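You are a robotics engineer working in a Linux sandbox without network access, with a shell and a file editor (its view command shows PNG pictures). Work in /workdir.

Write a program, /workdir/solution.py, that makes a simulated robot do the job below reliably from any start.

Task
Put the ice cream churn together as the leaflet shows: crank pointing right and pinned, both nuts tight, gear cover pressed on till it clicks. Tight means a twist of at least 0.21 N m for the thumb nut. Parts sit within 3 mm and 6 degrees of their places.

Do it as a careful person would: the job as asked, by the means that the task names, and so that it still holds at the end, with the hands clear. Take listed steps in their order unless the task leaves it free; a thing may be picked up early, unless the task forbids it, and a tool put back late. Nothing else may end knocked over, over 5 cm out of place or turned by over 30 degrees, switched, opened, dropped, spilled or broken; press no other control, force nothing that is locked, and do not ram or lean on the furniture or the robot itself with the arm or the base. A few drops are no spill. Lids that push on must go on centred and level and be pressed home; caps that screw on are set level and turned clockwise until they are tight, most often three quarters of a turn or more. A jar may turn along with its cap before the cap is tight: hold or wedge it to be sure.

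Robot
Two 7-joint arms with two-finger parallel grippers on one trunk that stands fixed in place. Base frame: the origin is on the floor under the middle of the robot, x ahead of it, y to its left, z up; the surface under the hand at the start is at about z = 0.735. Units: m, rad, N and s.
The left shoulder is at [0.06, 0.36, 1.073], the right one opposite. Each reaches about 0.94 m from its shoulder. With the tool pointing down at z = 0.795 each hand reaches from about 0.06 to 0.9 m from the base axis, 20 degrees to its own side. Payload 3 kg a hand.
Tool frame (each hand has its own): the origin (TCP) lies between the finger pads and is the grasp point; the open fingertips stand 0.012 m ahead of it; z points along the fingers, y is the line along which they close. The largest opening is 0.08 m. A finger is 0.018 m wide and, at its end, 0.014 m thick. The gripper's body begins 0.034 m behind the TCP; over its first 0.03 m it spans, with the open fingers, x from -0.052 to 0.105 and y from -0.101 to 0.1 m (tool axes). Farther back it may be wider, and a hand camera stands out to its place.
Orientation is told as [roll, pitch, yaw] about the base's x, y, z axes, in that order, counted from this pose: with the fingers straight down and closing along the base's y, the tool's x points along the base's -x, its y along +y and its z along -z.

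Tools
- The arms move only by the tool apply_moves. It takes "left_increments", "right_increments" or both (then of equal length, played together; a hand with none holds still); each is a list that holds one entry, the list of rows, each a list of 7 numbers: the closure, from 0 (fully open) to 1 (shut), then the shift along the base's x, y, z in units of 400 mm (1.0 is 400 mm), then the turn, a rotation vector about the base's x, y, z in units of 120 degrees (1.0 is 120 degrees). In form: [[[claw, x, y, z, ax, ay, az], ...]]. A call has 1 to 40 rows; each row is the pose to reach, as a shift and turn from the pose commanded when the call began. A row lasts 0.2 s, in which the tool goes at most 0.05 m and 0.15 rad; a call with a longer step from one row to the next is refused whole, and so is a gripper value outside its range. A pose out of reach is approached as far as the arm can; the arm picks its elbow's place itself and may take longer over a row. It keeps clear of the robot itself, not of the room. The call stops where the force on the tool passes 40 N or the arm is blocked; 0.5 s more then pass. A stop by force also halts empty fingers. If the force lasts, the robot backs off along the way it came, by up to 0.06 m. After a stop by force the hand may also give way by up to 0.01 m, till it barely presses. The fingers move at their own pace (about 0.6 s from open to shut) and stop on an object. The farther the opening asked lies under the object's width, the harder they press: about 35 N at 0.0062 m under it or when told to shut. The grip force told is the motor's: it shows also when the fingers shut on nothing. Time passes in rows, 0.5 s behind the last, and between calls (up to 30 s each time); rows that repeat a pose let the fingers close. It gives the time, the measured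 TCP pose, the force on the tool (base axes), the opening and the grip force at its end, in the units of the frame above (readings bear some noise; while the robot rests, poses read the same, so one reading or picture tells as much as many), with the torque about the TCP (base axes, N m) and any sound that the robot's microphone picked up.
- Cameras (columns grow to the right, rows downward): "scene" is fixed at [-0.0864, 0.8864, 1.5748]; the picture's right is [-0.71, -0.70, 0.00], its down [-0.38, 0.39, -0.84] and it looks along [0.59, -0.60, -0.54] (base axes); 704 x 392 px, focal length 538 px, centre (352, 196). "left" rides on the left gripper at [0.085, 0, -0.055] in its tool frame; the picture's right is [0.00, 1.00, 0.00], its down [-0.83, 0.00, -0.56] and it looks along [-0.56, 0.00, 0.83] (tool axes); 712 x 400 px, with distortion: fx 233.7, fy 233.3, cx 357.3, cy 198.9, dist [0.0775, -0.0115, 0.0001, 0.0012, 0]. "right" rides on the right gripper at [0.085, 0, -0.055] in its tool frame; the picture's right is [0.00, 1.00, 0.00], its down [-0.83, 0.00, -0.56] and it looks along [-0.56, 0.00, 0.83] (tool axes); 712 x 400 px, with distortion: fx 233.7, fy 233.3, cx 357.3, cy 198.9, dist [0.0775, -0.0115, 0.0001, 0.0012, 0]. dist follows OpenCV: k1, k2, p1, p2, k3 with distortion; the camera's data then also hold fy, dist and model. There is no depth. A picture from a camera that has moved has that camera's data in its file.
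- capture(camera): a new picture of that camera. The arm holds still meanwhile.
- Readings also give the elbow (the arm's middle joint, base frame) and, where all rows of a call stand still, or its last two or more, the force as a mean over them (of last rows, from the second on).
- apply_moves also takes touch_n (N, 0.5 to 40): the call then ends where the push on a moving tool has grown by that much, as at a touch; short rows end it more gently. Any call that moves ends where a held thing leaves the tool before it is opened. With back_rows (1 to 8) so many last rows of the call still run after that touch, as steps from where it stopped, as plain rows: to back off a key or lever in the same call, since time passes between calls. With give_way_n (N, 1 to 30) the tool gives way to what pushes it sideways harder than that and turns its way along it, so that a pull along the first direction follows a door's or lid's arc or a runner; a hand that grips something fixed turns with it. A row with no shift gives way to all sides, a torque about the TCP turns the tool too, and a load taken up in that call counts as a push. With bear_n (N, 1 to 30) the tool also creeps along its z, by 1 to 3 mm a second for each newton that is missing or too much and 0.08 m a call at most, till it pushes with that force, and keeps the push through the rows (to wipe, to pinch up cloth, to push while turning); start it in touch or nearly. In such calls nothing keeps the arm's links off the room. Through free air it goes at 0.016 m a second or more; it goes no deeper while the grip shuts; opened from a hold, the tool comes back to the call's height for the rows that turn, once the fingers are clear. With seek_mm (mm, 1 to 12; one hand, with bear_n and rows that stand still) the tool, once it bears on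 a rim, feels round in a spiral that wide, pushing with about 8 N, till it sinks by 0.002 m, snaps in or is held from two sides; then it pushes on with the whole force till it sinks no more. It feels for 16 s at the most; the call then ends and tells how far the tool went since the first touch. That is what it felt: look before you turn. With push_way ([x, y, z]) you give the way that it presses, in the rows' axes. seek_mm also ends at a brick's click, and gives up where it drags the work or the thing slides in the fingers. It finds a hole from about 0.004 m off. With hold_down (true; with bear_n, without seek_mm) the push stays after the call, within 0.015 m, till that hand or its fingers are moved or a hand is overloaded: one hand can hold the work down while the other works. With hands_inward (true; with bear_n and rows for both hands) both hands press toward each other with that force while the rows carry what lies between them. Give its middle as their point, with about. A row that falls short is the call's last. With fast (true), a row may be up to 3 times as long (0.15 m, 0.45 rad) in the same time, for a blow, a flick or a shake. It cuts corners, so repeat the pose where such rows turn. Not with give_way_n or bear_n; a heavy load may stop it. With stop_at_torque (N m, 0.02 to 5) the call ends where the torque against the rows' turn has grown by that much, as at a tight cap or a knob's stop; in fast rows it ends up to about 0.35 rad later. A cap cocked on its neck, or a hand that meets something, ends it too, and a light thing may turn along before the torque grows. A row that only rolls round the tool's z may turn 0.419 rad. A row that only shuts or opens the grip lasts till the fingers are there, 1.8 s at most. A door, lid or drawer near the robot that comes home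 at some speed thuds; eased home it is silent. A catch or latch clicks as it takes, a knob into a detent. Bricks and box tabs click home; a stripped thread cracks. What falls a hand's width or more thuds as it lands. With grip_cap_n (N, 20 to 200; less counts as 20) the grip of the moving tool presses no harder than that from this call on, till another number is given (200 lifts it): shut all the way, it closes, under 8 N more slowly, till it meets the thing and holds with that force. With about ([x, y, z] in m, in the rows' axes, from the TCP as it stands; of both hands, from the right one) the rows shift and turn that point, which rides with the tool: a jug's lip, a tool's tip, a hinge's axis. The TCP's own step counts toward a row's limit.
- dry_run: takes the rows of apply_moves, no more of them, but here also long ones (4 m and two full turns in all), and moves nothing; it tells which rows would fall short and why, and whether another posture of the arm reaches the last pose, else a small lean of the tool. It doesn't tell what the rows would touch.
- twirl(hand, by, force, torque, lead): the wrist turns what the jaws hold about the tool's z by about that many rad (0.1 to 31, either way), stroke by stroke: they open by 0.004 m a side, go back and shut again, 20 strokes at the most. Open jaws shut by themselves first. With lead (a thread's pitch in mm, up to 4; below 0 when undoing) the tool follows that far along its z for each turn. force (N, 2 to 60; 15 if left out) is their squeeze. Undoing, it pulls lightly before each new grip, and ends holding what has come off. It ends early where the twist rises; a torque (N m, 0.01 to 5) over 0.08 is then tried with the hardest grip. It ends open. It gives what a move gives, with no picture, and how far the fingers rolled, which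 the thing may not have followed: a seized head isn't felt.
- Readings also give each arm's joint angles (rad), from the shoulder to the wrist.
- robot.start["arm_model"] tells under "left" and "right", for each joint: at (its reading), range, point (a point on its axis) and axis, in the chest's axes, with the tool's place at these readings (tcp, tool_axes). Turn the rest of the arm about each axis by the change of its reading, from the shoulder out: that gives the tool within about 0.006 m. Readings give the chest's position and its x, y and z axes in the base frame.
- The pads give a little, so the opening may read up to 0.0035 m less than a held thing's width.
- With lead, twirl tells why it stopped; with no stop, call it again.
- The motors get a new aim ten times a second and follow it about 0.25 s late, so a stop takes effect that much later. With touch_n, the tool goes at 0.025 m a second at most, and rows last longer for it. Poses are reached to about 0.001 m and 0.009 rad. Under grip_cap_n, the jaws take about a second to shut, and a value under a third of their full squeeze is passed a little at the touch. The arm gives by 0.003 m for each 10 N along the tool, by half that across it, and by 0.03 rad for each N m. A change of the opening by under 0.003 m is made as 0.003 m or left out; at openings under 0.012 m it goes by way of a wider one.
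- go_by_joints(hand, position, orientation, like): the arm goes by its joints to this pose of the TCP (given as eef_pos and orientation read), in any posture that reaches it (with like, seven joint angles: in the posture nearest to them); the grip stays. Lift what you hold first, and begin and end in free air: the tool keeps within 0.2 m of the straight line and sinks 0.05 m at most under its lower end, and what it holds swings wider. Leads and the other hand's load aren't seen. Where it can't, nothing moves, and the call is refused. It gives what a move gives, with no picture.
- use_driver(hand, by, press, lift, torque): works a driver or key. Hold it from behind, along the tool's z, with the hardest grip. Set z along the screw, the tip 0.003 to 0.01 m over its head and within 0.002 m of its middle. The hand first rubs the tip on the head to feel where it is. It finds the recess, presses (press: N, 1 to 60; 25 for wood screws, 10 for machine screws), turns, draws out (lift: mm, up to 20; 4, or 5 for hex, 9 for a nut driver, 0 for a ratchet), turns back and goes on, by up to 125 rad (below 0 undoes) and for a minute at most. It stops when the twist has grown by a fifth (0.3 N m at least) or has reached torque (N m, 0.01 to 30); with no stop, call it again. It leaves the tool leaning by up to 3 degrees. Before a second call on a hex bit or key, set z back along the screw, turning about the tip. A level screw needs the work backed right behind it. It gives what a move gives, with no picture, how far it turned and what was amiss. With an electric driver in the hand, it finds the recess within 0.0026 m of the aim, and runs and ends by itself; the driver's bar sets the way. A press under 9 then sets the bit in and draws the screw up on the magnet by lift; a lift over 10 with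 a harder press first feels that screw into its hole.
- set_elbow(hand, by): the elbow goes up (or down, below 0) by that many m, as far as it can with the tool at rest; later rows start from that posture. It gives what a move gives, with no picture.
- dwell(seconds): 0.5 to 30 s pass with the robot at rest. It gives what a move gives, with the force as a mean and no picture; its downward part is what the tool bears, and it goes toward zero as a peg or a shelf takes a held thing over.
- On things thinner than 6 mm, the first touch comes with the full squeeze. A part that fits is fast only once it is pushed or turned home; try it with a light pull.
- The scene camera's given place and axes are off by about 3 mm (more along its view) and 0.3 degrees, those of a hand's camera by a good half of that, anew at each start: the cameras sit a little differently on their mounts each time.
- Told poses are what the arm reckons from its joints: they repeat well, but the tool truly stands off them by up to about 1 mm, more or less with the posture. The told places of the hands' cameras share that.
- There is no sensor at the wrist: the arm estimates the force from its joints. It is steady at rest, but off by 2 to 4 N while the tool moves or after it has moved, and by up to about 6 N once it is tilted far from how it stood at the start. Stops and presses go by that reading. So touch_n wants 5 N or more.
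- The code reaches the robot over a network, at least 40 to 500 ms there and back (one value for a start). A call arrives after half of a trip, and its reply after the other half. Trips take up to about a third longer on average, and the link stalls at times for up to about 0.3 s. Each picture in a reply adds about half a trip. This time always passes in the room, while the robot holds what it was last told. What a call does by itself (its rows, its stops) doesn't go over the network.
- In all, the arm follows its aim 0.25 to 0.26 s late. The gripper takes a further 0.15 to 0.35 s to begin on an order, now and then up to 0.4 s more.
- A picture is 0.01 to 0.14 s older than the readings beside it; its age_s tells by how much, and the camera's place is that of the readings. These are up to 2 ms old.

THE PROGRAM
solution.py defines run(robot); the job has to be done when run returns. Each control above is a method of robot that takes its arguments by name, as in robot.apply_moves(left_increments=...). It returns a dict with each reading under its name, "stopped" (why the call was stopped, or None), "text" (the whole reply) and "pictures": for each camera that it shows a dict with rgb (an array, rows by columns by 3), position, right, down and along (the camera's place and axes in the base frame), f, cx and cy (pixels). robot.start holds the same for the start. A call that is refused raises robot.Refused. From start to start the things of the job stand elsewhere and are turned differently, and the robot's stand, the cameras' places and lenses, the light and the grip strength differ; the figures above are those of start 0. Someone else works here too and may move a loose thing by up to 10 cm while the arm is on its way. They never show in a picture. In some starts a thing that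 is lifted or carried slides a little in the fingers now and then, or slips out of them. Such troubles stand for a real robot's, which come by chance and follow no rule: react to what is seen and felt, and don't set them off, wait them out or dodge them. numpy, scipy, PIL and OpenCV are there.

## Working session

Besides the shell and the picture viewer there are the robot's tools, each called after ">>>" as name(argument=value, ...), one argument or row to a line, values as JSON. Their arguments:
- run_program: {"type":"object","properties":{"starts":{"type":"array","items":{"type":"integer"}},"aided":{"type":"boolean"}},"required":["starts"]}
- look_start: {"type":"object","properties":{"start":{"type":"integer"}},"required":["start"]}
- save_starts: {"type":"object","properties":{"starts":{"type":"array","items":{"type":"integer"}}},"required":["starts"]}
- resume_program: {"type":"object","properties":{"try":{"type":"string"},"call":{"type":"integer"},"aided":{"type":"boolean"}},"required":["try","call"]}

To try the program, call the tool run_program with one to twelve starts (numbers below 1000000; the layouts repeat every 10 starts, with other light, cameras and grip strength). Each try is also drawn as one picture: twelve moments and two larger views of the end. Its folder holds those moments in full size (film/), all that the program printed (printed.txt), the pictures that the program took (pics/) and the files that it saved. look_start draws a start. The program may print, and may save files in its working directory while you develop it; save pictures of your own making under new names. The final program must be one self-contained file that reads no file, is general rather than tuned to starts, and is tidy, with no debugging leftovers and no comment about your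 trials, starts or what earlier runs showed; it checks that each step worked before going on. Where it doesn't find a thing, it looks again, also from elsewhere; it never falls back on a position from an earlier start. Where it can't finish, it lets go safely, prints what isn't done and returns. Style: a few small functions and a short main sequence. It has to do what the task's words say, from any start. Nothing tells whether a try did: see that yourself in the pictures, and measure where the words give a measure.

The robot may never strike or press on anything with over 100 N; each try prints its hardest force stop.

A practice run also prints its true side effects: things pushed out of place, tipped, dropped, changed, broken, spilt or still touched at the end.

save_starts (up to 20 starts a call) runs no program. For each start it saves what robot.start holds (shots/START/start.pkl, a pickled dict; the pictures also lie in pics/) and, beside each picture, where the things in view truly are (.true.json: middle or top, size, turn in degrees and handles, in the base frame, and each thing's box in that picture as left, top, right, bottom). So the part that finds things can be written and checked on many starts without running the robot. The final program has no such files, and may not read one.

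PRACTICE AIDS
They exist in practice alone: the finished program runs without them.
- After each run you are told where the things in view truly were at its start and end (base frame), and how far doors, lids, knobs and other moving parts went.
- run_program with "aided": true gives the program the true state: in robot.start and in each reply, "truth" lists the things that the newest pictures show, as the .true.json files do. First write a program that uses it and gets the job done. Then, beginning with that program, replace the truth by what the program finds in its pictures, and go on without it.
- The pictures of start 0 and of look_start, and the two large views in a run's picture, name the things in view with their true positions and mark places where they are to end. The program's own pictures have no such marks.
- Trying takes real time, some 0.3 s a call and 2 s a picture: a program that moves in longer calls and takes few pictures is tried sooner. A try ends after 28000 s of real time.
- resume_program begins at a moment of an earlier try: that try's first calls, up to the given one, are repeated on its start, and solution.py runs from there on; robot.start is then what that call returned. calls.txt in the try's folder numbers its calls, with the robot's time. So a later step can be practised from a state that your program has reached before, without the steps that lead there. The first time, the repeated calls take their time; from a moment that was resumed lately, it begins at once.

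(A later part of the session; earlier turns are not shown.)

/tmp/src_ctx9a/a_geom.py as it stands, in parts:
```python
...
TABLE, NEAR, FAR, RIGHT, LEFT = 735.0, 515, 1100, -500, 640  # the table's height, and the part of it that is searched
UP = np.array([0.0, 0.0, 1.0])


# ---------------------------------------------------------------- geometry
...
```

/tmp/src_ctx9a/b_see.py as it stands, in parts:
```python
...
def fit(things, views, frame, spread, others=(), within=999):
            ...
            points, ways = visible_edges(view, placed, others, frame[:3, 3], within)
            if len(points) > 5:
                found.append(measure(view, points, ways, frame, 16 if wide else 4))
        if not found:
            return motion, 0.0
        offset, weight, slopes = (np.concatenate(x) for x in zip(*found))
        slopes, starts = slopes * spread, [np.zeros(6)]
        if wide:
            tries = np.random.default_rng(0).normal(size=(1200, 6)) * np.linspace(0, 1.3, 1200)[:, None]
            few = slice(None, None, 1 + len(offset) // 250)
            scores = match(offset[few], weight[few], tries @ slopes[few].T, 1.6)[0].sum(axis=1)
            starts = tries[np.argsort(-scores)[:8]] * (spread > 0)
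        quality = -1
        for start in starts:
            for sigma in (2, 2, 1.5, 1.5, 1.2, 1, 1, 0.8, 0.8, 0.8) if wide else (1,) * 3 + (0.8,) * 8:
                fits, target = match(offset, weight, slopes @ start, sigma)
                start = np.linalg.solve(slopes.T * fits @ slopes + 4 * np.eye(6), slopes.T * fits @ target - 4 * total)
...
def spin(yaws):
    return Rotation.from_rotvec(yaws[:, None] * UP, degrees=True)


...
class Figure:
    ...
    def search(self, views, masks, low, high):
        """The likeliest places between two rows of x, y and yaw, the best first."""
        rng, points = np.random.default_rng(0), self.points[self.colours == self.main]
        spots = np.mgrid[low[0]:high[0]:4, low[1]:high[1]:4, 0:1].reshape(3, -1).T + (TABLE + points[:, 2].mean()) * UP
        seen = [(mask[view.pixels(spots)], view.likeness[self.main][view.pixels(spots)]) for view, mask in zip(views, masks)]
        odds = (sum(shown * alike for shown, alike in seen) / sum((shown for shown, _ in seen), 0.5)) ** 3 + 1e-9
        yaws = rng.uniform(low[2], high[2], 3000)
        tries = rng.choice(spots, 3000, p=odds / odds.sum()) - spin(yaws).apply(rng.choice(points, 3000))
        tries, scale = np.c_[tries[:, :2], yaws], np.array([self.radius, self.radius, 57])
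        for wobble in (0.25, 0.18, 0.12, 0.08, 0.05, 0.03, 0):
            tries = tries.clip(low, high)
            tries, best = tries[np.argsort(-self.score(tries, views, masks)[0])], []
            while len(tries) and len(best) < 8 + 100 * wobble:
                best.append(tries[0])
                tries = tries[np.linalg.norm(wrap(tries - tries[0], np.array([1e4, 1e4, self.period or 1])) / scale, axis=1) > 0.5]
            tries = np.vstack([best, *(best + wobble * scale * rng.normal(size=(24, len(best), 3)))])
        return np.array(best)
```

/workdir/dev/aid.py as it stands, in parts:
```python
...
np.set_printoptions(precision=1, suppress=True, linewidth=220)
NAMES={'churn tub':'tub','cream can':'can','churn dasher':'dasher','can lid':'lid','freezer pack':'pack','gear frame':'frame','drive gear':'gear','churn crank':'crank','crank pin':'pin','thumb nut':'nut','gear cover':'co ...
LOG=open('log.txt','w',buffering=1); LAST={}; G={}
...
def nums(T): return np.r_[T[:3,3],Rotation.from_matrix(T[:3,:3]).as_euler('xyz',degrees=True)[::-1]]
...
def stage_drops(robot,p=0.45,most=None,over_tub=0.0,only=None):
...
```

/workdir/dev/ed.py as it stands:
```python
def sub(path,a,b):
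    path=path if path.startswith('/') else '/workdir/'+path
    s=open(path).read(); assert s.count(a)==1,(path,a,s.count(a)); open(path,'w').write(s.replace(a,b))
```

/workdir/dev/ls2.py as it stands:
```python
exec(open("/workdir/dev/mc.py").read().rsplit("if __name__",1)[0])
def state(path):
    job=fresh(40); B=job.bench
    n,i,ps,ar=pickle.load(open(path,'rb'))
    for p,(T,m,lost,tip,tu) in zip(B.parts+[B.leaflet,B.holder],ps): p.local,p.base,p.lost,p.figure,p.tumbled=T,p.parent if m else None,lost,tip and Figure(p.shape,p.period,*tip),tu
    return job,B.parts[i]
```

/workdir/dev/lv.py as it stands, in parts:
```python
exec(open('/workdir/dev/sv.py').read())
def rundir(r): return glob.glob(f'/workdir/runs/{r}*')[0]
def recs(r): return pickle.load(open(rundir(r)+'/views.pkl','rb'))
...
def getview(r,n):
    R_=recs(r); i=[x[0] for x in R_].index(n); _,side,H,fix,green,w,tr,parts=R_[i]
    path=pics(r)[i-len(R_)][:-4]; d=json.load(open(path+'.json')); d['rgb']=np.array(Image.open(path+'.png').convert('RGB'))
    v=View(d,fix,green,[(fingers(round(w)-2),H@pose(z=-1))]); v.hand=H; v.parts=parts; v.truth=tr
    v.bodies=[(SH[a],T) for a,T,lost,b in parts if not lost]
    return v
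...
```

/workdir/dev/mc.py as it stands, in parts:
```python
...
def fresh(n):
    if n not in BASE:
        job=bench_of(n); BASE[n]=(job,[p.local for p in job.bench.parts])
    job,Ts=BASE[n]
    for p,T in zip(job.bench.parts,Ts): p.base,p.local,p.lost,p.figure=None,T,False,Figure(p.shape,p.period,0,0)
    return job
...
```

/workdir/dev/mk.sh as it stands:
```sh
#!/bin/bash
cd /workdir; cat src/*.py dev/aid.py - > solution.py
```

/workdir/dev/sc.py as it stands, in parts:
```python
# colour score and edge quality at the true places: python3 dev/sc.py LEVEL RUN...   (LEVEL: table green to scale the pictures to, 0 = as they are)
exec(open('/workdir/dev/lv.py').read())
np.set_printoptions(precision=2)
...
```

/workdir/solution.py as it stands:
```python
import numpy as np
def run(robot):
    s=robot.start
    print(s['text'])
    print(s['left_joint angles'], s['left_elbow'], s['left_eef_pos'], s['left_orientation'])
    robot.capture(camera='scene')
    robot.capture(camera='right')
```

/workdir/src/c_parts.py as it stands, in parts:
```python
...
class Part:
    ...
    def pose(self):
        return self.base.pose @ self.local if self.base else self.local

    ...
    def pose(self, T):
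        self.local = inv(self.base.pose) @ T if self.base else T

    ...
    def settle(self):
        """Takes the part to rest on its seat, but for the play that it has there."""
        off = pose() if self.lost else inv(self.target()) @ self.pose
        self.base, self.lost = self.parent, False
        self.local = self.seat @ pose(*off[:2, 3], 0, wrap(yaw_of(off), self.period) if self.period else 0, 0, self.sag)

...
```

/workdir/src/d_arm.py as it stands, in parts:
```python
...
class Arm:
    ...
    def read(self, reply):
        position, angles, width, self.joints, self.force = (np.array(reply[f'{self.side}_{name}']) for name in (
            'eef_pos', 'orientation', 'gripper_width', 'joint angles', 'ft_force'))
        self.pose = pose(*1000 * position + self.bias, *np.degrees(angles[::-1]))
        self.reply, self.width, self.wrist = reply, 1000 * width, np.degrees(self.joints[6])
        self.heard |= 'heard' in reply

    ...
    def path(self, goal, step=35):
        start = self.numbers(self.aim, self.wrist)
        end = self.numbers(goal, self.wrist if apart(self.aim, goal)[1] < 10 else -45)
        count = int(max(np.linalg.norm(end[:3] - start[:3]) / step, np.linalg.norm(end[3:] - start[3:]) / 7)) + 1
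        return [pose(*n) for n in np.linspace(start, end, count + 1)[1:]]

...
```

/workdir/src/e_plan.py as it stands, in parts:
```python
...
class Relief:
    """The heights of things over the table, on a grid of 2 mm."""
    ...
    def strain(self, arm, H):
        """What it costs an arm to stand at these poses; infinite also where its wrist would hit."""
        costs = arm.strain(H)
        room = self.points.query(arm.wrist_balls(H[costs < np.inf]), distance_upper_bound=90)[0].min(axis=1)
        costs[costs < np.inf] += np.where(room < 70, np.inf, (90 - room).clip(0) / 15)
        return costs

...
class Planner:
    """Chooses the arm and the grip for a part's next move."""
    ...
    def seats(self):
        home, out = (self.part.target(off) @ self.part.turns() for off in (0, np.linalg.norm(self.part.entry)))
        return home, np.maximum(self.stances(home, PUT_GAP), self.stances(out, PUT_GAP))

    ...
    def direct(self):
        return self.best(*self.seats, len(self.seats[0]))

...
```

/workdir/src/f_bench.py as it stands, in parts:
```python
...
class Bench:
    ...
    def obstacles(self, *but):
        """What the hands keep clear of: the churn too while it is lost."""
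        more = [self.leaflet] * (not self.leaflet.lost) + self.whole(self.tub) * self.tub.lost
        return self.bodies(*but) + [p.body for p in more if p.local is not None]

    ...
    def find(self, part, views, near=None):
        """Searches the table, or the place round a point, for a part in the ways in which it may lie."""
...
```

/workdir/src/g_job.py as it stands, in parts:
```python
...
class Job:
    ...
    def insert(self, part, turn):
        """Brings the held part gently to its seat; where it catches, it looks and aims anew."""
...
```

```bash
cd /workdir && export OMP_NUM_THREADS=1 OPENBLAS_NUM_THREADS=1 && cat > /tmp/e.py <<'EOF'
import sys; sys.path.insert(0,'/workdir/dev')
from ed import sub
b='src/b_see.py'
sub('src/a_geom.py',"UP = np.array([0.0, 0.0, 1.0])\n","UP = np.array([0.0, 0.0, 1.0])\nRANDOM = np.random.default_rng(0)\n")
sub(b,"        rng, points = np.random.default_rng(0), self.points[self.colours == self.main]\n","        points = self.points[self.colours == self.main]\n")
sub(b,"yaws = rng.uniform(","yaws = RANDOM.uniform(")
sub(b,"tries = rng.choice(spots, 3000, p=odds / odds.sum()) - spin(yaws).apply(rng.choice(points, 3000))","tries = RANDOM.choice(spots, 3000, p=odds / odds.sum()) - spin(yaws).apply(RANDOM.choice(points, 3000))")
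sub(b,"scale * rng.normal(","scale * RANDOM.normal(")
sub(b,"tries = np.random.default_rng(0).normal(","tries = RANDOM.normal(")
EOF
python3 /tmp/e.py; cat > /tmp/a.py <<'EOF'
exec(open('/workdir/dev/lv.py').read())
def last(r,n,k=3): return [x[0] for x in recs(r) if x[0]<=n][-k:]
for r,cases in (('049_start64',[(77,4),(91,10),(110,4),(125,10)]),('049_start67',[(145,4),(159,10),(178,4)]),('049_start66',[(357,4),(380,6),(399,4)])):
    for n,k in cases:
        vs=[getview(r,m) for m in last(r,n,k)]
        B=Bench()
        for p,(a,T,lost,b) in zip(B.parts,vs[-1].parts): p.local,p.lost=T,lost
        d=B.dasher; d.local=[p for p in getview(r,last(r,*cases[0])[0]).parts if p[0]=='dasher'][0][1]; at=d.middle; d.tumbled=True; t0=time.time()
        tr=[t for v in vs for t in v.truth if t['name']=='churn dasher']
        B.find(d,vs)
        print(r,n,at,'=>','LOST' if d.lost else (d.middle,nums(d.pose)[3:]),'true',tr and np.array(tr[-1]['centre'])*1000,'%.0fs'%(time.time()-t0))
EOF
python3 /tmp/a.py; cat /tmp/p1.txt
```

```text
049_start64 77 [865.1 405.9 894.2] => (array([849.3, 274.1, 768.5]), array([-1.1,  0. , 90. ])) true [848. 273. 768.] 10s
049_start64 91 [865.1 405.9 894.2] => (array([849.7, 274. , 768.5]), array([-1.3,  0. , 90. ])) true [848. 273. 768.] 25s
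049_start64 110 [865.1 405.9 894.2] => (array([849.3, 274.1, 768.5]), array([-1.,  0., 90.])) true [848. 273. 768.] 9s
049_start64 125 [865.1 405.9 894.2] => (array([849.7, 273.9, 768.5]), array([-1.2,  0. , 90. ])) true [848. 273. 768.] 27s
049_start67 145 [864.4 419.  918.1] => (array([832.3, 315.2, 768.5]), array([-17.2,   0. ,  90. ])) true [832. 313. 768.] 13s
049_start67 159 [864.4 419.  918.1] => (array([832.2, 315.4, 768.5]), array([-17.3,   0. ,  90. ])) true [832. 313. 768.] 36s
049_start67 178 [864.4 419.  918.1] => (array([832.3, 315.6, 768.5]), array([-17.4,   0. ,  90. ])) true [832. 313. 768.] 15s
049_start66 357 [851.7 552.  934.9] => (array([851.7, 454.2, 768.5]), array([-1.8,  0. , 90. ])) true [851. 453. 768.] 10s
049_start66 380 [851.7 552.  934.9] => (array([851.4, 453.3, 768.5]), array([-1.4,  0. , 90. ])) true [851. 453. 768.] 13s
049_start66 399 [851.7 552.  934.9] => (array([851.4, 454. , 768.5]), array([-1.6,  0. , 90. ])) true [851. 453. 768.] 13s
40 ; can l -6>-6; dasher l -6>-6; lid l 0>0; pack l 0>0; pack l 0>0; frame r -24>-24; nut l 0>0; nut l -18>-18; gear r -6>-6; cover r -6>-6; crank NONE 1s; pin r -18>-18
41 ; can l -12>-12; dasher l -6>-6; lid l 0>0; pack l 0>0; pack l 0>0; frame r -18>-18; nut l 0>0; nut l -6>-6; gear r -6>-6; cover r -6>-6; crank NONE 1s; pin r -18>-18
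42 ; can l -6>-6; dasher l -6>-6; lid NONE 0s; pack l 0>0; pack l 0>0; frame r -18>-18; nut l 0>0; nut l 0>0; gear r -6>-6; cover r -6>-6; crank NONE 1s; pin r -18>-18
43 ; can l -6>-6; dasher l 0>0; lid l 0>0; pack l 0>0; pack l 0>0; frame r -18>-18; nut l 0>0; nut l 0>0; gear r -6>-6; cover r -6>-6; crank NONE 1s; pin r -18>-18
44 ; can l -12>-12; dasher l -12>-12; lid l 0>0; pack l 0>0; pack l 0>0; frame r -18>-18; nut l 0>0; nut l 0>0; gear r -6>-6; cover r -6>-6; crank NONE 1s; pin r -18>-18
45 ; can l -6>-6; dasher l -42>-42; lid l 0>0; pack l 0>0; pack l 0>0; frame r -12>-12; nut l 0>0; nut l 0>0; gear r -6>-6; cover r -6>-6; crank NONE 1s; pin r -18>-18
46 ; can l -6>-6; dasher l -6>-6; lid l 0>0; pack l 0>0; pack l 0>0; frame r -18>-18; nut l 0>0; nut l -18>-18; gear r -6>-6; cover r -6>-6; crank NONE 1s; pin r -18>-18
47 ; can l -12>-12; dasher l -12>-12; lid l 0>0; pack l 0>0; pack l 0>0; frame r -18>-18; nut l 0>0; nut l 0>0; gear r -6>-6; cover r -6>-6; crank NONE 1s; pin r -18>-18
48 ; can l -6>-6; dasher l -6>-6; lid l 0>0; pack l 0>0; pack l 0>0; frame r -18>-18; nut l 0>0; nut l 0>0; gear r -6>-6; cover r -6>-6; crank NONE 1s; pin r -18>-18
49 ; can l -6>-6; dasher l -12>-12; lid l 0>0; pack l 0>0; pack l 0>0; frame r -18>-18; nut l 0>0; nut l 0>0; gear r -6>-6; cover r -6>-6; crank NONE 1s; pin r -18>-18
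```

```bash
cd /workdir && export OMP_NUM_THREADS=1 OPENBLAS_NUM_THREADS=1 && cat > /tmp/a.py <<'EOF'
exec(open('/workdir/dev/ls2.py').read())
for n,k in ((40,11),(42,3),(45,2)):
    job=fresh(n); B=job.bench; p=B.parts[k]
    for q in B.parts[1:k]: q.lost=True; q.settle()
    for use in (1,0):
        if not use: old=Relief.strain; Relief.strain=lambda s,a,H:a.strain(H)
        P=Planner(job.arms,p,B.obstacles(p)); pl=P.direct()
        print(n,p.name,nums(p.pose),use,P.picks.min(),P.seats[1].min(),pl and (nums(p.pose@pl.grip),nums(pl.end@pl.grip)))
        if not use: Relief.strain=old
EOF
python3 /tmp/a.py; grep -h "take crank" runs/047*/log.txt | cut -c1-150
```

```text
40 crank [709. -95. 735.   0.   0.   0.] 1 inf 0.8057106850311312 None
40 crank [709. -95. 735.   0.   0.   0.] 0 inf 0.8057106850311312 None
42 lid [745. 285. 735.   0.   0.   0.] 1 inf 0.1589462224353947 None
42 lid [745. 285. 735.   0.   0.   0.] 0 inf 0.1589462224353947 None
45 dasher [967. 362. 735.  11.   0.   0.] 1 2.934566312688917 0.19105377756460531 (array([961.7, 361. , 857.9,  11. , -42. ,   0. ]), array([716.6,  80. , 875.9,  -0. , -42. ,   0. ]))
45 dasher [967. 362. 735.  11.   0.   0.] 0 2.934566312688917 0.19105377756460531 (array([961.7, 361. , 857.9,  11. , -42. ,   0. ]), array([716.6,  80. , 875.9,  -0. , -42. ,   0. ]))
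#298 take crank right (702.1 -123.0 755.2 90.4 -12.0 0.0) -> (644.8 53.9 883.8 94.3 -12.0 0.0) cpu 104
#310 take crank right (736.9 -133.3 755.4 109.7 -6.0 0.0) -> (643.9 56.6 884.0 87.8 -6.0 0.0) cpu 106
#388 take crank right (652.2 -130.6 755.4 105.6 -6.0 0.0) -> (646.0 52.8 884.0 93.2 -6.0 0.0) cpu 123
#336 take crank right (737.4 -94.1 755.0 85.5 -18.0 -0.0) -> (644.5 50.1 883.6 89.5 -18.0 0.0) cpu 109
#336 take crank right (707.8 -120.0 755.4 89.9 -6.0 0.0) -> (646.9 53.2 884.0 86.6 -6.0 0.0) cpu 114
#384 take crank right (769.5 -75.5 755.2 88.1 -12.0 0.0) -> (645.6 54.8 883.8 94.4 -12.0 0.0) cpu 123
```

```bash
cd /workdir && bash dev/mk.sh <<'EOF'
_run=run
def run(robot): stage_drops(robot,0.45); _run(robot)
EOF
python3 -c "import ast;ast.parse(open('/workdir/solution.py').read())"
```

```text
(no output)
```

>>> run_program(
  starts=[70,71,72,73,74,75,76,77,78,79],
  aided=true,
)

```text
start 70: the program crashed; ended at 1734 s after 729 calls; force stops 0; side effects: churn pack back was dropped, not set down; churn nut0 was dropped, not set down; churn gear was dropped, not set down; picture: runs/051_start70/film.png
truly, at the start (base frame, m): churn tub middle [0.758, 0.097, 0.809], turned -91.0 degrees; cream can middle [0.848, 0.311, 0.784], turned -89.0 degrees; churn dasher middle [0.842, 0.416, 0.799], turned -92.0 degrees; can lid middle [0.733, 0.288, 0.746], turned -98.0 degrees; freezer pack middle [0.764, 0.411, 0.79], turned -91.0 degrees; freezer pack middle [0.691, 0.479, 0.79], turned -79.0 degrees; gear frame middle [0.888, -0.18, 0.745], turned -83.0 degrees; drive gear middle [0.749, -0.131, 0.748], turned -114.0 degrees; churn crank middle [0.679, -0.13, 0.747], turned -90.0 degrees; crank pin middle [0.625, -0.065,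 0.753], turned -90.0 degrees; thumb nut middle [0.584, 0.264, 0.744], turned -58.0 degrees; thumb nut middle [0.608, 0.167, 0.744], turned -79.0 degrees; gear cover middle [0.714, -0.258, 0.747], turned -123.0 degrees
truly, at the end (base frame, m): churn tub middle [0.722, 0.088, 0.809], turned -85.0 degrees; cream can middle [0.722, 0.088, 0.798], turned -155.0 degrees; can lid middle [0.722, 0.088, 0.851], turned -166.0 degrees; freezer pack middle [0.671, 0.085, 0.804], turned 94.0 degrees; freezer pack middle [0.772, 0.092, 0.804], turned -85.0 degrees; gear frame middle [0.691, 0.086, 0.873], turned -85.0 degrees; drive gear middle [0.722, 0.088, 0.884], turned -175.0 degrees; churn crank middle [0.679, -0.13, 0.747], turned -90.0 degrees; crank pin middle [0.625, -0.065, 0.753], turned -90.0 degrees; thumb nut middle [0.729, -0.009, 0.88], turned 154.0 degrees; thumb nut middle [0.714, 0.185, 0.88], turned -73.0 degrees; gear cover middle [0.995, 0.045, 0.747], turned -90.0 degrees; leaflet middle [1.076, 0.206, 0.868], turned -74.0 degrees
pack: staged 1
pack: staged 2
nut: staged 3
nut: the nut is not on its seat
gear: staged 4
gear: the gear does not lie as planned
cover: staged 5
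cover: no way to get at the cover
cover: no way to get at the cover
cover: no way to get at the cover
cover: no way to get at the cover
dev stop: no way to get at the cover

start 71: the program ran to its end; ended at 1467 s after 586 calls; force stops 0; side effects: churn nut0 was dropped, not set down; churn nut1 was dropped, not set down; churn lid was dropped, not set down; churn gear was dropped, not set down; churn pack back was dropped, not set down; picture: runs/051_start71/film.png
truly, at the start (base frame, m): churn tub middle [0.803, 0.095, 0.809], turned -94.0 degrees; cream can middle [0.873, 0.312, 0.784], turned -98.0 degrees; churn dasher middle [0.848, 0.432, 0.799], turned -117.0 degrees; can lid middle [0.719, 0.303, 0.746], turned -73.0 degrees; freezer pack middle [0.723, 0.439, 0.79], turned -95.0 degrees; freezer pack middle [0.605, 0.427, 0.79], turned -92.0 degrees; gear frame middle [0.873, -0.204, 0.745], turned -87.0 degrees; drive gear middle [0.719, -0.26, 0.748], turned -81.0 degrees; churn crank middle [0.719, -0.149, 0.747], turned -70.0 degrees; crank pin middle [0.625, -0.065, 0.753], turned -90.0 degrees; thumb nut middle [0.62, 0.324, 0.744], turned -102.0 degrees; thumb nut middle [0.588, 0.141, 0.744], turned -73.0 degrees; gear cover middle [0.652, -0.286, 0.747], turned -57.0 degrees
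truly, at the end (base frame, m): churn tub middle [0.724, 0.082, 0.809], turned -90.0 degrees; cream can middle [0.724, 0.081, 0.798], turned -143.0 degrees; churn dasher middle [0.724, 0.081, 0.817], turned -90.0 degrees; can lid middle [0.725, 0.081, 0.851], turned -65.0 degrees; freezer pack middle [0.674, 0.081, 0.804], turned 90.0 degrees; freezer pack middle [0.775, 0.08, 0.804], turned -90.0 degrees; gear frame middle [0.693, 0.081, 0.873], turned -90.0 degrees; churn crank middle [0.622, 0.046, 0.873], turned -90.0 degrees; crank pin middle [0.627, 0.08, 0.88], turned -144.0 degrees; thumb nut middle [0.724, -0.015, 0.88], turned 167.0 degrees; thumb nut middle [0.725, 0.179, 0.88], turned -96.0 degrees; gear cover middle [0.725, 0.081, 0.892], turned -30.0 degrees
can: staged 1
lid: staged 2
pack: staged 3
nut: staged 4
nut: staged 5
gear: the gear does not lie as planned
gear: staged 6
gear: the gear does not lie as planned

start 72: the program ran to its end; ended at 2141 s after 742 calls; force stops 0; side effects: churn pack back was dropped, not set down; churn nut1 was dropped, not set down; churn dasher was dropped, not set down; churn pack front was dropped, not set down; picture: runs/051_start72/film.png
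truly, at the start (base frame, m): churn tub middle [0.826, 0.109, 0.809], turned -95.0 degrees; cream can middle [0.848, 0.301, 0.784], turned -90.0 degrees; churn dasher middle [0.842, 0.451, 0.799], turned -92.0 degrees; can lid middle [0.745, 0.285, 0.746], turned -90.0 degrees; freezer pack middle [0.762, 0.405, 0.79], turned -92.0 degrees; freezer pack middle [0.68, 0.405, 0.79], turned -91.0 degrees; gear frame middle [0.872, -0.189, 0.745], turned -72.0 degrees; drive gear middle [0.716, -0.272, 0.748], turned -94.0 degrees; churn crank middle [0.677, -0.15, 0.747], turned -107.0 degrees; crank pin middle [0.625, -0.065, 0.753], turned -90.0 degrees; thumb nut middle [0.589, 0.329, 0.744], turned -111.0 degrees; thumb nut middle [0.642, 0.127, 0.744], turned -63.0 degrees; gear cover middle [0.641, -0.278, 0.747], turned -60.0 degrees
truly, at the end (base frame, m): churn tub middle [0.724, 0.082, 0.809], turned -91.0 degrees; cream can middle [0.725, 0.082, 0.798], turned -136.0 degrees; can lid middle [0.725, 0.081, 0.851], turned -36.0 degrees; freezer pack middle [0.674, 0.082, 0.804], turned 89.0 degrees; freezer pack middle [0.776, 0.081, 0.804], turned -91.0 degrees; gear frame middle [0.694, 0.082, 0.873], turned -91.0 degrees; churn crank middle [0.622, 0.048, 0.873], turned -91.0 degrees; crank pin middle [0.628, 0.083, 0.88], turned -104.0 degrees; thumb nut middle [0.725, 0.179, 0.88], turned -132.0 degrees; thumb nut middle [0.723, -0.015, 0.88], turned 165.0 degrees; gear cover middle [0.725, 0.081, 0.892], turned -43.0 degrees
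dasher: staged 1
pack: staged 2
pack: staged 3
frame: staged 4
nut: staged 5
nut: staged 6

start 73: the program ran to its end; ended at 1684 s after 673 calls; force stops 0; side effects: none; picture: runs/051_start73/film.png
truly, at the start (base frame, m): churn tub middle [0.811, 0.107, 0.809], turned -87.0 degrees; cream can middle [0.849, 0.307, 0.784], turned -103.0 degrees; churn dasher middle [0.838, 0.414, 0.799], turned -94.0 degrees; can lid middle [0.733, 0.304, 0.746], turned -111.0 degrees; freezer pack middle [0.752, 0.45, 0.79], turned -101.0 degrees; freezer pack middle [0.608, 0.426, 0.79], turned -87.0 degrees; gear frame middle [0.894, -0.142, 0.745], turned -85.0 degrees; drive gear middle [0.707, -0.264, 0.748], turned -77.0 degrees; churn crank middle [0.723, -0.138, 0.747], turned -108.0 degrees; crank pin middle [0.625, -0.065, 0.753], turned -90.0 degrees; thumb nut middle [0.574, 0.191, 0.744], turned -96.0 degrees; thumb nut middle [0.68, 0.179, 0.744], turned -118.0 degrees; gear cover middle [0.6, -0.22, 0.747], turned -59.0 degrees
truly, at the end (base frame, m): churn tub middle [0.728, 0.135, 0.809], turned -92.0 degrees; cream can middle [0.729, 0.134, 0.798], turned -120.0 degrees; can lid middle [0.728, 0.134, 0.851], turned -167.0 degrees; freezer pack middle [0.677, 0.136, 0.804], turned 87.0 degrees; freezer pack middle [0.777, 0.132, 0.804], turned -93.0 degrees; gear frame middle [0.697, 0.136, 0.873], turned -93.0 degrees; churn crank middle [0.625, 0.105, 0.873], turned -93.0 degrees; crank pin middle [0.632, 0.139, 0.88], turned -175.0 degrees; thumb nut middle [0.732, 0.232, 0.88], turned -126.0 degrees; thumb nut middle [0.724, 0.038, 0.88], turned -114.0 degrees; gear cover middle [0.728, 0.135, 0.892], turned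 -27.0 degrees
lid: staged 1
frame: staged 2
nut: staged 3
gear: the gear does not lie as planned
pin: staged 4

start 74: the program crashed; ended at 2366 s after 935 calls; force stops 0; side effects: churn crank was dropped, not set down; churn pack front was dropped, not set down; churn can was dropped, not set down; churn gear was dropped, not set down; picture: runs/051_start74/film.png
truly, at the start (base frame, m): churn tub middle [0.759, 0.11, 0.809], turned -93.0 degrees; cream can middle [0.874, 0.291, 0.784], turned -111.0 degrees; churn dasher middle [0.864, 0.406, 0.799], turned -97.0 degrees; can lid middle [0.723, 0.325, 0.746], turned -97.0 degrees; freezer pack middle [0.745, 0.451, 0.79], turned -94.0 degrees; freezer pack middle [0.641, 0.463, 0.79], turned -65.0 degrees; gear frame middle [0.86, -0.161, 0.745], turned -103.0 degrees; drive gear middle [0.706, -0.281, 0.748], turned -108.0 degrees; churn crank middle [0.621, -0.136, 0.747], turned -88.0 degrees; crank pin middle [0.625, -0.065, 0.753], turned -90.0 degrees; thumb nut middle [0.603, 0.309, 0.744], turned -89.0 degrees; thumb nut middle [0.602, 0.237, 0.744], turned -81.0 degrees; gear cover middle [0.62, -0.256, 0.747], turned -70.0 degrees
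truly, at the end (base frame, m): churn tub middle [0.723, 0.083, 0.809], turned -90.0 degrees; cream can middle [0.724, 0.082, 0.798], turned 132.0 degrees; can lid middle [0.724, 0.083, 0.851], turned 166.0 degrees; freezer pack middle [0.774, 0.082, 0.804], turned -90.0 degrees; freezer pack middle [0.673, 0.082, 0.804], turned 90.0 degrees; gear frame middle [0.692, 0.083, 0.873], turned -90.0 degrees; crank pin middle [0.625, -0.065, 0.753], turned -90.0 degrees; thumb nut middle [0.723, -0.014, 0.88], turned -140.0 degrees; thumb nut middle [0.723, 0.18, 0.88], turned -97.0 degrees; gear cover middle [0.723, 0.083, 0.892], turned -52.0 degrees
can: staged 1
pack: staged 2
pack: staged 3
pack: stopped in row 5 (left hand): the held thing left the tool; the commanded pose is now the measured one
nut: staged 4
gear: staged 5
crank: staged 6
crank: the crank is not on its seat
crank: the crank is not on its seat
crank: the crank is not on its seat
crank: the crank is not on its seat
dev stop: the crank is not on its seat

start 75: the program ran to its end; ended at 2803 s after 1194 calls; force stops 0; side effects: churn frame was dropped, not set down; churn nut0 was dropped, not set down; churn nut1 was dropped, not set down; churn gear was dropped, not set down; churn pack back was dropped, not set down; picture: runs/051_start75/film.png
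truly, at the start (base frame, m): churn tub middle [0.776, 0.085, 0.809], turned -92.0 degrees; cream can middle [0.859, 0.271, 0.784], turned -111.0 degrees; churn dasher middle [0.967, 0.362, 0.799], turned -79.0 degrees; can lid middle [0.73, 0.304, 0.746], turned -69.0 degrees; freezer pack middle [0.768, 0.451, 0.79], turned -91.0 degrees; freezer pack middle [0.685, 0.481, 0.79], turned -75.0 degrees; gear frame middle [0.839, -0.173, 0.745], turned -86.0 degrees; drive gear middle [0.716, -0.247, 0.748], turned -98.0 degrees; churn crank middle [0.633, -0.142, 0.747], turned -75.0 degrees; crank pin middle [0.625, -0.065, 0.753], turned -90.0 degrees; thumb nut middle [0.63, 0.305, 0.744], turned -71.0 degrees; thumb nut middle [0.633, 0.139, 0.744], turned -112.0 degrees; gear cover middle [0.611, -0.279, 0.747], turned -124.0 degrees
truly, at the end (base frame, m): churn tub middle [0.724, 0.085, 0.809], turned -87.0 degrees; cream can middle [0.725, 0.086, 0.798], turned -143.0 degrees; can lid middle [0.725, 0.086, 0.851], turned -139.0 degrees; freezer pack middle [0.675, 0.083, 0.804], turned 92.0 degrees; freezer pack middle [0.775, 0.088, 0.804], turned -87.0 degrees; gear frame middle [0.693, 0.084, 0.873], turned -87.0 degrees; churn crank middle [0.624, 0.046, 0.873], turned -88.0 degrees; crank pin middle [0.611, -0.026, 0.743], turned -100.0 degrees; thumb nut middle [0.729, -0.012, 0.88], turned -1.0 degrees; thumb nut middle [0.72, 0.182, 0.88], turned -122.0 degrees; gear cover middle [0.724, 0.086, 0.892], turned 91.0 degrees
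can: staged 1
pack: staged 2
frame: staged 3
frame: stopped in row 4 (right hand): the held thing left the tool; the commanded pose is now the measured one
nut: staged 4
nut: staged 5
gear: staged 6
cover: staged 7
crank: the crank does not lie as planned
crank: staged 8
pin: staged 9
Not done: pin

start 76: the program ran to its end; ended at 2055 s after 882 calls; force stops 0; side effects: none; picture: runs/051_start76/film.png
truly, at the start (base frame, m): churn tub middle [0.794, 0.099, 0.809], turned -77.0 degrees; cream can middle [0.848, 0.31, 0.784], turned -78.0 degrees; churn dasher middle [0.852, 0.445, 0.799], turned -87.0 degrees; can lid middle [0.741, 0.308, 0.746], turned -86.0 degrees; freezer pack middle [0.732, 0.433, 0.79], turned -92.0 degrees; freezer pack middle [0.626, 0.418, 0.79], turned -97.0 degrees; gear frame middle [0.864, -0.181, 0.745], turned -88.0 degrees; drive gear middle [0.737, -0.299, 0.748], turned -65.0 degrees; churn crank middle [0.716, -0.099, 0.747], turned -93.0 degrees; crank pin middle [0.625, -0.065, 0.753], turned -90.0 degrees; thumb nut middle [0.578, 0.266, 0.744], turned -108.0 degrees; thumb nut middle [0.602, 0.158, 0.744], turned -118.0 degrees; gear cover middle [0.613, -0.209, 0.747], turned -77.0 degrees
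truly, at the end (base frame, m): churn tub middle [0.725, 0.082, 0.809], turned -90.0 degrees; cream can middle [0.726, 0.082, 0.798], turned -115.0 degrees; churn dasher middle [0.726, 0.082, 0.817], turned -90.0 degrees; can lid middle [0.725, 0.082, 0.851], turned -84.0 degrees; freezer pack middle [0.675, 0.082, 0.804], turned 90.0 degrees; freezer pack middle [0.776, 0.083, 0.804], turned -90.0 degrees; gear frame middle [0.694, 0.082, 0.873], turned -90.0 degrees; drive gear middle [0.725, 0.082, 0.884], turned 3.0 degrees; churn crank middle [0.623, 0.048, 0.873], turned -90.0 degrees; crank pin middle [0.629, 0.082, 0.88], turned -146.0 degrees; thumb nut middle [0.725, -0.015, 0.88], turned -156.0 degrees; thumb nut middle [0.726, 0.179, 0.88], turned -102.0 degrees; gear cover middle [0.726, 0.082, 0.892], turned -66.0 degrees
dasher: staged 1
lid: staged 2
pack: staged 3
pack: stopped in row 14 (left hand): the held thing left the tool; the commanded pose is now the measured one
pack: stopped in row 10 (left hand): the held thing left the tool; the commanded pose is now the measured one
pack: stopped in row 13 (left hand): the held thing left the tool; the commanded pose is now the measured one
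frame: stopped in row 3 (right hand): the held thing left the tool; the commanded pose is now the measured one
frame: stopped in row 5 (right hand): the held thing left the tool; the commanded pose is now the measured one
nut: the nut does not lie as planned
nut: staged 4
gear: the gear does not lie as planned

start 77: the program ran to its end; ended at 1148 s after 478 calls; force stops 0; side effects: none; picture: runs/051_start77/film.png
truly, at the start (base frame, m): churn tub middle [0.791, 0.083, 0.809], turned -93.0 degrees; cream can middle [0.879, 0.286, 0.784], turned -102.0 degrees; churn dasher middle [0.865, 0.417, 0.799], turned -107.0 degrees; can lid middle [0.74, 0.284, 0.746], turned -113.0 degrees; freezer pack middle [0.742, 0.455, 0.79], turned -108.0 degrees; freezer pack middle [0.638, 0.457, 0.79], turned -103.0 degrees; gear frame middle [0.866, -0.203, 0.745], turned -87.0 degrees; drive gear middle [0.704, -0.244, 0.748], turned -90.0 degrees; churn crank middle [0.688, -0.158, 0.747], turned -86.0 degrees; crank pin middle [0.625, -0.065, 0.753], turned -90.0 degrees; thumb nut middle [0.649, 0.335, 0.744], turned -91.0 degrees; thumb nut middle [0.66, 0.155, 0.744], turned -56.0 degrees; gear cover middle [0.608, -0.281, 0.747], turned -97.0 degrees
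truly, at the end (base frame, m): churn tub middle [0.725, 0.084, 0.809], turned -88.0 degrees; cream can middle [0.87, 0.205, 0.773], turned -114.0 degrees; churn dasher middle [0.865, 0.417, 0.799], turned -107.0 degrees; can lid middle [0.736, 0.293, 0.746], turned -114.0 degrees; freezer pack middle [0.742, 0.455, 0.79], turned -108.0 degrees; freezer pack middle [0.638, 0.457, 0.79], turned -103.0 degrees; gear frame middle [0.866, -0.203, 0.745], turned -87.0 degrees; drive gear middle [0.704, -0.244, 0.748], turned -90.0 degrees; churn crank middle [0.688, -0.158, 0.747], turned -86.0 degrees; crank pin middle [0.625, -0.065, 0.753], turned -90.0 degrees; thumb nut middle [0.649, 0.335, 0.744], turned -91.0 degrees; thumb nut middle [0.6, 0.225, 0.744], turned -23.0 degrees; gear cover middle [0.608, -0.281, 0.747], turned -97.0 degrees
can: staged 1
Not done: can, dasher, lid, pack, pack, frame, nut, nut, gear, cover, crank, pin

start 78: the program crashed; ended at 1306 s after 543 calls; force stops 0; side effects: none; picture: runs/051_start78/film.png
truly, at the start (base frame, m): churn tub middle [0.78, 0.097, 0.809], turned -82.0 degrees; cream can middle [0.845, 0.28, 0.784], turned -92.0 degrees; churn dasher middle [0.856, 0.41, 0.799], turned -104.0 degrees; can lid middle [0.745, 0.285, 0.746], turned -90.0 degrees; freezer pack middle [0.772, 0.439, 0.79], turned -93.0 degrees; freezer pack middle [0.644, 0.401, 0.79], turned -106.0 degrees; gear frame middle [0.861, -0.168, 0.745], turned -91.0 degrees; drive gear middle [0.74, -0.267, 0.748], turned -69.0 degrees; churn crank middle [0.686, -0.129, 0.747], turned -89.0 degrees; crank pin middle [0.625, -0.065, 0.753], turned -90.0 degrees; thumb nut middle [0.666, 0.297, 0.744], turned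 -86.0 degrees; thumb nut middle [0.621, 0.13, 0.744], turned -105.0 degrees; gear cover middle [0.594, -0.194, 0.747], turned -62.0 degrees
truly, at the end (base frame, m): churn tub middle [0.708, 0.081, 0.809], turned -107.0 degrees; cream can middle [0.707, 0.082, 0.798], turned -147.0 degrees; churn dasher middle [0.706, 0.082, 0.817], turned -103.0 degrees; can lid middle [0.707, 0.082, 0.851], turned -166.0 degrees; freezer pack middle [0.66, 0.096, 0.804], turned 72.0 degrees; freezer pack middle [0.761, 0.072, 0.804], turned -102.0 degrees; gear frame middle [0.693, 0.065, 0.873], turned -105.0 degrees; drive gear middle [0.74, -0.267, 0.748], turned -69.0 degrees; churn crank middle [0.686, -0.129, 0.747], turned -89.0 degrees; crank pin middle [0.625, -0.065, 0.753], turned -90.0 degrees; thumb nut middle [0.666, 0.297, 0.744], turned -86.0 degrees; thumb nut middle [0.601, 0.199, 0.744], turned -106.0 degrees; gear cover middle [0.594, -0.194, 0.747], turned -62.0 degrees; leaflet middle [1.023, 0.232, 0.868], turned -88.0 degrees
tub: staged 1
pack: staged 2
frame: staged 3
frame: something has been moved
frame: stopped in row 4 (right hand): the held thing left the tool; the commanded pose is now the measured one
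frame: the frame is not on its seat
frame: the frame is not on its seat
frame: the frame is not on its seat
frame: the frame is not on its seat
dev stop: the frame is not on its seat

start 79: the program crashed; ended at 2559 s after 1152 calls; force stops 0; side effects: churn cover is still touched; churn lid was dropped, not set down; churn pack front was dropped, not set down; churn dasher was dropped, not set down; churn frame was dropped, not set down; picture: runs/051_start79/film.png
truly, at the start (base frame, m): churn tub middle [0.798, 0.107, 0.809], turned -97.0 degrees; cream can middle [0.855, 0.289, 0.784], turned -94.0 degrees; churn dasher middle [0.88, 0.419, 0.799], turned -85.0 degrees; can lid middle [0.756, 0.33, 0.746], turned -89.0 degrees; freezer pack middle [0.753, 0.457, 0.79], turned -75.0 degrees; freezer pack middle [0.649, 0.415, 0.79], turned -98.0 degrees; gear frame middle [0.884, -0.192, 0.745], turned -89.0 degrees; drive gear middle [0.748, -0.294, 0.748], turned -125.0 degrees; churn crank middle [0.748, -0.08, 0.747], turned -91.0 degrees; crank pin middle [0.625, -0.065, 0.753], turned -90.0 degrees; thumb nut middle [0.679, 0.305, 0.744], turned -92.0 degrees; thumb nut middle [0.655, 0.152, 0.744], turned -70.0 degrees; gear cover middle [0.641, -0.28, 0.747], turned -127.0 degrees
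truly, at the end (base frame, m): churn tub middle [0.722, 0.087, 0.809], turned -85.0 degrees; cream can middle [0.723, 0.087, 0.798], turned -135.0 degrees; can lid middle [0.722, 0.086, 0.851], turned 19.0 degrees; freezer pack middle [0.772, 0.092, 0.804], turned -85.0 degrees; freezer pack middle [0.672, 0.084, 0.804], turned 94.0 degrees; gear frame middle [0.692, 0.084, 0.873], turned -85.0 degrees; drive gear middle [0.721, 0.085, 0.886], turned -85.0 degrees; churn crank middle [0.748, -0.08, 0.747], turned -91.0 degrees; crank pin middle [0.625, -0.065, 0.753], turned -90.0 degrees; thumb nut middle [0.713, 0.184, 0.88], turned -82.0 degrees; thumb nut middle [0.731, -0.009, 0.88], turned -69.0 degrees; gear cover middle [0.72, 0.082, 0.914], turned -142.0 degrees; leaflet middle [1.079, 0.191, 0.868], turned -75.0 degrees
tub: staged 1
dasher: staged 2
lid: staged 3
pack: staged 4
pack: staged 5
frame: staged 6
gear: the gear does not lie as planned
cover: staged 7
cover: the cover does not go in
cover: the cover does not go in
cover: the cover does not go in
cover: the cover does not go in
dev stop: the cover does not go in
```

```bash
cd /workdir; F='STAGED|RECOVER|find|take|PUT|SHOVE|DRAG|PULL|CHECK|LEAN|left the|blocked|====='; grep -l -E "leant|hardest press" runs/051*/log.txt; echo 79; awk '/===== gear/{p=1} p' runs/051_start79/log.txt | cut -c1-190 | head -90
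```

```text
79
#587 ===== gear t=1379 cpu 218
#587 take gear right (745.6 -293.3 761.5 16.0 -6.0 0.0) -> (721.7 87.5 897.5 34.9 -6.0 0.0) cpu 222
#589   meas gear q0.51 d (-0.0 -0.6 0.0 1.2) true-est (1.0 -0.7 -0.0) yaw -22 tilt 0/0
#592   meas gear q0.51 d (-0.4 0.3 0.0 0.1) true-est (1.4 -0.4 -0.0) yaw -22 tilt 0/0
#592 RECOVER the gear does not lie as planned
#592 take gear right (745.7 -293.5 761.5 -5.2 -6.0 0.0) -> (721.7 87.5 897.5 34.9 -6.0 0.0) cpu 223
#595   meas gear q0.48 d (0.7 0.0 0.0 0.3) true-est (1.0 -1.0 -0.0) yaw -0 tilt 0/0
#598   meas gear q0.51 d (-0.4 0.2 0.0 -0.0) true-est (1.5 -0.8 -0.0) yaw -0 tilt 0/0
#602   took w17.2
#606   held gear q0.57 d (0.0 0.1 -0.3 -0.0 -0.0 0.0) true-est (0.4 -0.9 0.8) yaw 0 tilt 1/1
#606   churn d (-0.5 -0.8 0.0) true-est (-0.5 -1.3 -0.2) yaw 0
#609   in gear (0.6 -0.2 -0.3 -0.1 -0.1 -0.3)
#613   meas gear q0.63 d (-0.1 -0.1 0.0 0.4) true-est (1.4 -0.4 0.0) yaw -0 tilt 0/0
#613 ===== cover t=1420 cpu 225
#613 take cover right (638.8 -278.0 753.0 12.6 -6.0 -0.0) -> (721.7 86.9 897.5 34.9 -6.0 0.0) cpu 227
#615   meas cover q0.70 d (0.1 -1.1 0.0 0.0) true-est (1.2 -1.1 -0.3) yaw 0 tilt 0/0
#618   meas cover q0.58 d (-0.1 -0.2 0.0 0.0) true-est (1.2 -0.9 -0.3) yaw 0 tilt 0/0
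#622   took w45.2
#624     r (639.3 -279.6 874.8 12.3 -6.2 -0.3) F (-0.9 -0.4 -1.1) w55.1  {'heard': 'thud'}
#624 STAGED DROP cover (639.5 -279.2 874.8 12.6 -6.0 -0.0) up 122
#625    pinch w0.0 (639.3 -279.6 874.8 12.3 -6.2 -0.3) F (-1.0 -0.4 -0.9) true-est (0.6 -1.2 1.0) yaw 0 tilt 0/0
#625 RECOVER staged 7
#626    pinch w0.0 (639.3 -279.6 874.8 12.3 -6.2 -0.3) F (-0.9 -0.5 -1.1) true-est (0.6 -1.2 1.0) yaw 0 tilt 0/0
#638 find cover wide (638.4 -277.6 747.3) yaw 37 tilt 0 
#649 find cover near (640.2 -279.3 747.3) yaw 64 tilt 180 true-est (-0.2 -0.7 -0.3) yaw 0 tilt 0/180
#649 take cover right (646.0 -280.4 754.9 -11.2 48.0 0.0) -> (669.4 -271.8 766.5 -30.0 -30.0 -0.0) cpu 247
#652   meas cover q0.53 d (-0.4 -0.1 0.0 -0.0) true-est (-0.5 -1.0 -0.3) yaw 0 tilt 0/180
#655   meas cover q0.45 d (0.3 0.1 0.0 -0.0) true-est (-0.3 -0.9 -0.3) yaw 0 tilt 0/180
#659   took w44.9
#659 PUT DOWN cover (669.4 -271.8 766.5) tilt 30
#663     r (669.5 -270.9 766.7 -30.0 -29.8 -0.4) F (0.3 0.5 -0.5) w44.9 TOUCH 
#678 find cover near (632.1 -255.3 747.3) yaw 101 tilt 180 true-est (-0.1 -0.7 0.7) yaw 0 tilt 180/180
#678 take cover right (638.0 -255.7 754.9 -3.9 48.0 0.0) -> (669.4 -246.8 766.5 -30.0 -30.0 0.0) cpu 258
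#681   meas cover q0.56 d (-0.2 0.0 -0.0 0.0) true-est (-0.0 -0.9 0.7) yaw 0 tilt 180/180
#684   meas cover q0.52 d (0.2 0.1 -0.0 0.0) true-est (0.1 -0.7 0.7) yaw 0 tilt 180/180
#688   took w44.9
#688 PUT DOWN cover (669.4 -246.8 766.5) tilt 30
#692     r (670.0 -246.7 765.9 -30.2 -29.8 0.2) F (0.6 -0.8 0.2) w44.9 TOUCH 
#707 find cover near (672.9 -246.9 757.6) yaw 150 tilt 90 true-est (-1.9 -0.1 0.4) yaw 0 tilt 90/90
#707 take cover right (666.0 -242.9 763.5 149.5 42.0 0.0) -> (718.2 82.5 899.9 49.9 -48.0 0.0) cpu 264
#710   meas cover q0.46 d (-0.0 0.5 1.0 -0.0) true-est (-0.9 -0.2 0.4) yaw 0 tilt 90/90
#713   meas cover q0.42 d (-0.0 -0.3 -1.7 0.0) true-est (-2.5 0.5 0.4) yaw 0 tilt 90/90
#717   took w44.6
#721   held cover q0.61 d (1.9 -0.1 -0.7 -0.1 -1.5 -0.0) true-est (-1.0 -2.4 2.3) yaw 0 tilt 180/2
#721   churn d (-0.4 -0.7 0.0) true-est (-0.1 -0.5 -0.2) yaw 0
#723     r (716.2 80.2 915.1 50.0 -46.6 0.0) F (-1.2 -1.8 0.6) w44.6 TOUCH 
#727   held cover q0.60 d (0.0 -0.0 -0.0 0.0 -0.0 -0.0) true-est (-1.5 -1.8 2.0) yaw 0 tilt 178/0
#727   churn d (-0.0 0.2 0.1) true-est (-0.0 -0.7 -0.2) yaw 0
#729     r (715.9 80.7 915.5 50.3 -46.4 0.1) F (-0.8 -1.7 1.1) w44.6 TOUCH 
#733   held cover q0.60 d (0.0 0.0 -0.0 0.0 -0.0 -0.0) true-est (-1.3 -2.2 2.4) yaw 0 tilt 178/0
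#733   churn d (-0.1 -0.1 -0.0) true-est (0.1 -0.6 -0.2) yaw 0
#735     r (717.8 80.6 915.3 52.4 -46.4 0.4) F (-1.4 -1.0 -0.1) w44.6 TOUCH 
#739   held cover q0.60 d (0.1 0.0 -0.0 -0.0 -0.2 0.0) true-est (-1.2 -2.7 2.4) yaw 0 tilt 178/0
#739   churn d (0.1 0.0 0.0) true-est (0.0 -0.7 -0.2) yaw 0
#741     r (714.5 81.3 915.6 47.9 -46.2 -0.1) F (-0.7 -2.2 0.2) w44.6 TOUCH 
#745   held cover q0.57 d (-0.2 0.0 0.0 0.0 0.0 0.0) true-est (-1.3 -2.0 2.0) yaw 0 tilt 178/0
#745   churn d (-0.1 0.1 -0.0) true-est (0.1 -0.8 -0.2) yaw 0
#747     r (715.6 82.1 915.3 49.9 -46.2 0.2) F (-1.5 -0.8 0.0) w44.6 TOUCH 
#751   held cover q0.57 d (-0.1 0.0 0.1 0.1 0.0 0.0) true-est (-0.6 -2.1 2.3) yaw 0 tilt 178/1
#751   churn d (0.1 -0.0 0.0) true-est (-0.0 -0.8 -0.2) yaw 0
#753     r (716.6 80.3 915.1 50.5 -46.4 0.1) F (-1.1 -2.2 0.6) w44.6 TOUCH 
#757   held cover q0.58 d (-0.1 0.0 0.0 0.0 0.0 0.0) true-est (-0.9 -1.9 2.4) yaw 0 tilt 178/1
#757   churn d (-0.1 -0.1 -0.1) true-est (0.0 -0.7 -0.2) yaw 0
#759     r (718.2 83.4 914.9 49.6 -46.4 0.6) F (-1.8 -1.8 -0.5) w44.6 TOUCH 
#763   held cover q0.56 d (-0.1 0.0 0.0 0.0 0.1 0.0) true-est (-0.6 -2.0 2.2) yaw 0 tilt 178/1
#763   churn d (-0.0 0.1 0.0) true-est (0.0 -0.8 -0.2) yaw 0
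#765     r (718.7 79.4 915.1 49.8 -46.5 0.3) F (-1.1 -1.4 0.5) w44.6 TOUCH 
#769   held cover q0.58 d (-0.1 0.0 0.0 0.0 0.1 0.0) true-est (-0.9 -2.3 2.4) yaw 0 tilt 178/1
#769   churn d (-0.1 -0.1 -0.0) true-est (0.1 -0.7 -0.2) yaw 0
#771     r (715.1 82.9 914.7 50.1 -46.5 -0.2) F (-1.3 -1.2 -0.1) w44.6 TOUCH 
#775   held cover q0.57 d (-0.1 0.0 0.0 0.0 0.0 0.0) true-est (-0.2 -2.1 2.6) yaw 0 tilt 178/1
#775   churn d (-0.1 0.1 0.1) true-est (0.2 -0.8 -0.2) yaw 0
#777     r (715.2 78.9 914.6 49.6 -46.8 0.5) F (-2.0 -1.9 -0.2) w44.6 TOUCH 
#779 RECOVER the cover does not go in
#780 PUT DOWN cover (666.6 -243.3 763.5) tilt 42
#784     r (666.3 -243.6 763.2 148.8 42.1 -0.2) F (-0.1 -0.5 -1.3) w44.6 TOUCH 
#800 find cover near (672.9 -247.4 757.6) yaw 150 tilt 90 true-est (-0.9 0.4 0.4) yaw 0 tilt 90/90
#811 find tub wide (722.2 88.4 809.2) yaw 5 tilt 0 true-est (-0.2 -1.4 -0.2) yaw -0 tilt 0/0
#811 take cover right (665.9 -243.4 763.5 149.8 42.0 0.0) -> (718.0 82.7 899.9 50.4 -48.0 0.0) cpu 304
#814   meas cover q0.46 d (0.0 0.7 0.8 -0.0) true-est (0.1 0.5 0.4) yaw 0 tilt 90/90
#817   meas cover q0.42 d (0.0 -0.2 -1.6 -0.0) true-est (-1.5 1.1 0.4) yaw 0 tilt 90/90
#821   took w44.6
#825   held cover q0.61 d (2.3 -0.1 -1.1 0.2 -1.8 -0.0) true-est (-0.8 -2.1 2.2) yaw 0 tilt 180/2
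#825   churn d (-0.1 -1.1 -0.4) true-est (-0.2 -0.3 -0.2) yaw 0
#827     r (716.1 79.4 914.8 50.4 -46.4 0.3) F (-1.3 -1.6 0.0) w44.6 TOUCH 
#831   held cover q0.58 d (0.2 -0.0 -0.1 0.0 -0.2 -0.0) true-est (-0.7 -2.7 2.4) yaw 0 tilt 178/0
#831   churn d (-0.2 0.6 0.1) true-est (0.0 -1.0 -0.2) yaw 0
#833     r (716.1 79.7 914.7 50.6 -46.0 -0.1) F (-1.2 -1.7 -0.2) w44.6 TOUCH 
#837   held cover q0.57 d (0.2 -0.0 -0.1 0.0 -0.2 -0.0) true-est (-0.8 -2.6 1.6) yaw 0 tilt 178/0
#837   churn d (0.1 0.2 0.0) true-est (-0.1 -1.1 -0.2) yaw 0
```

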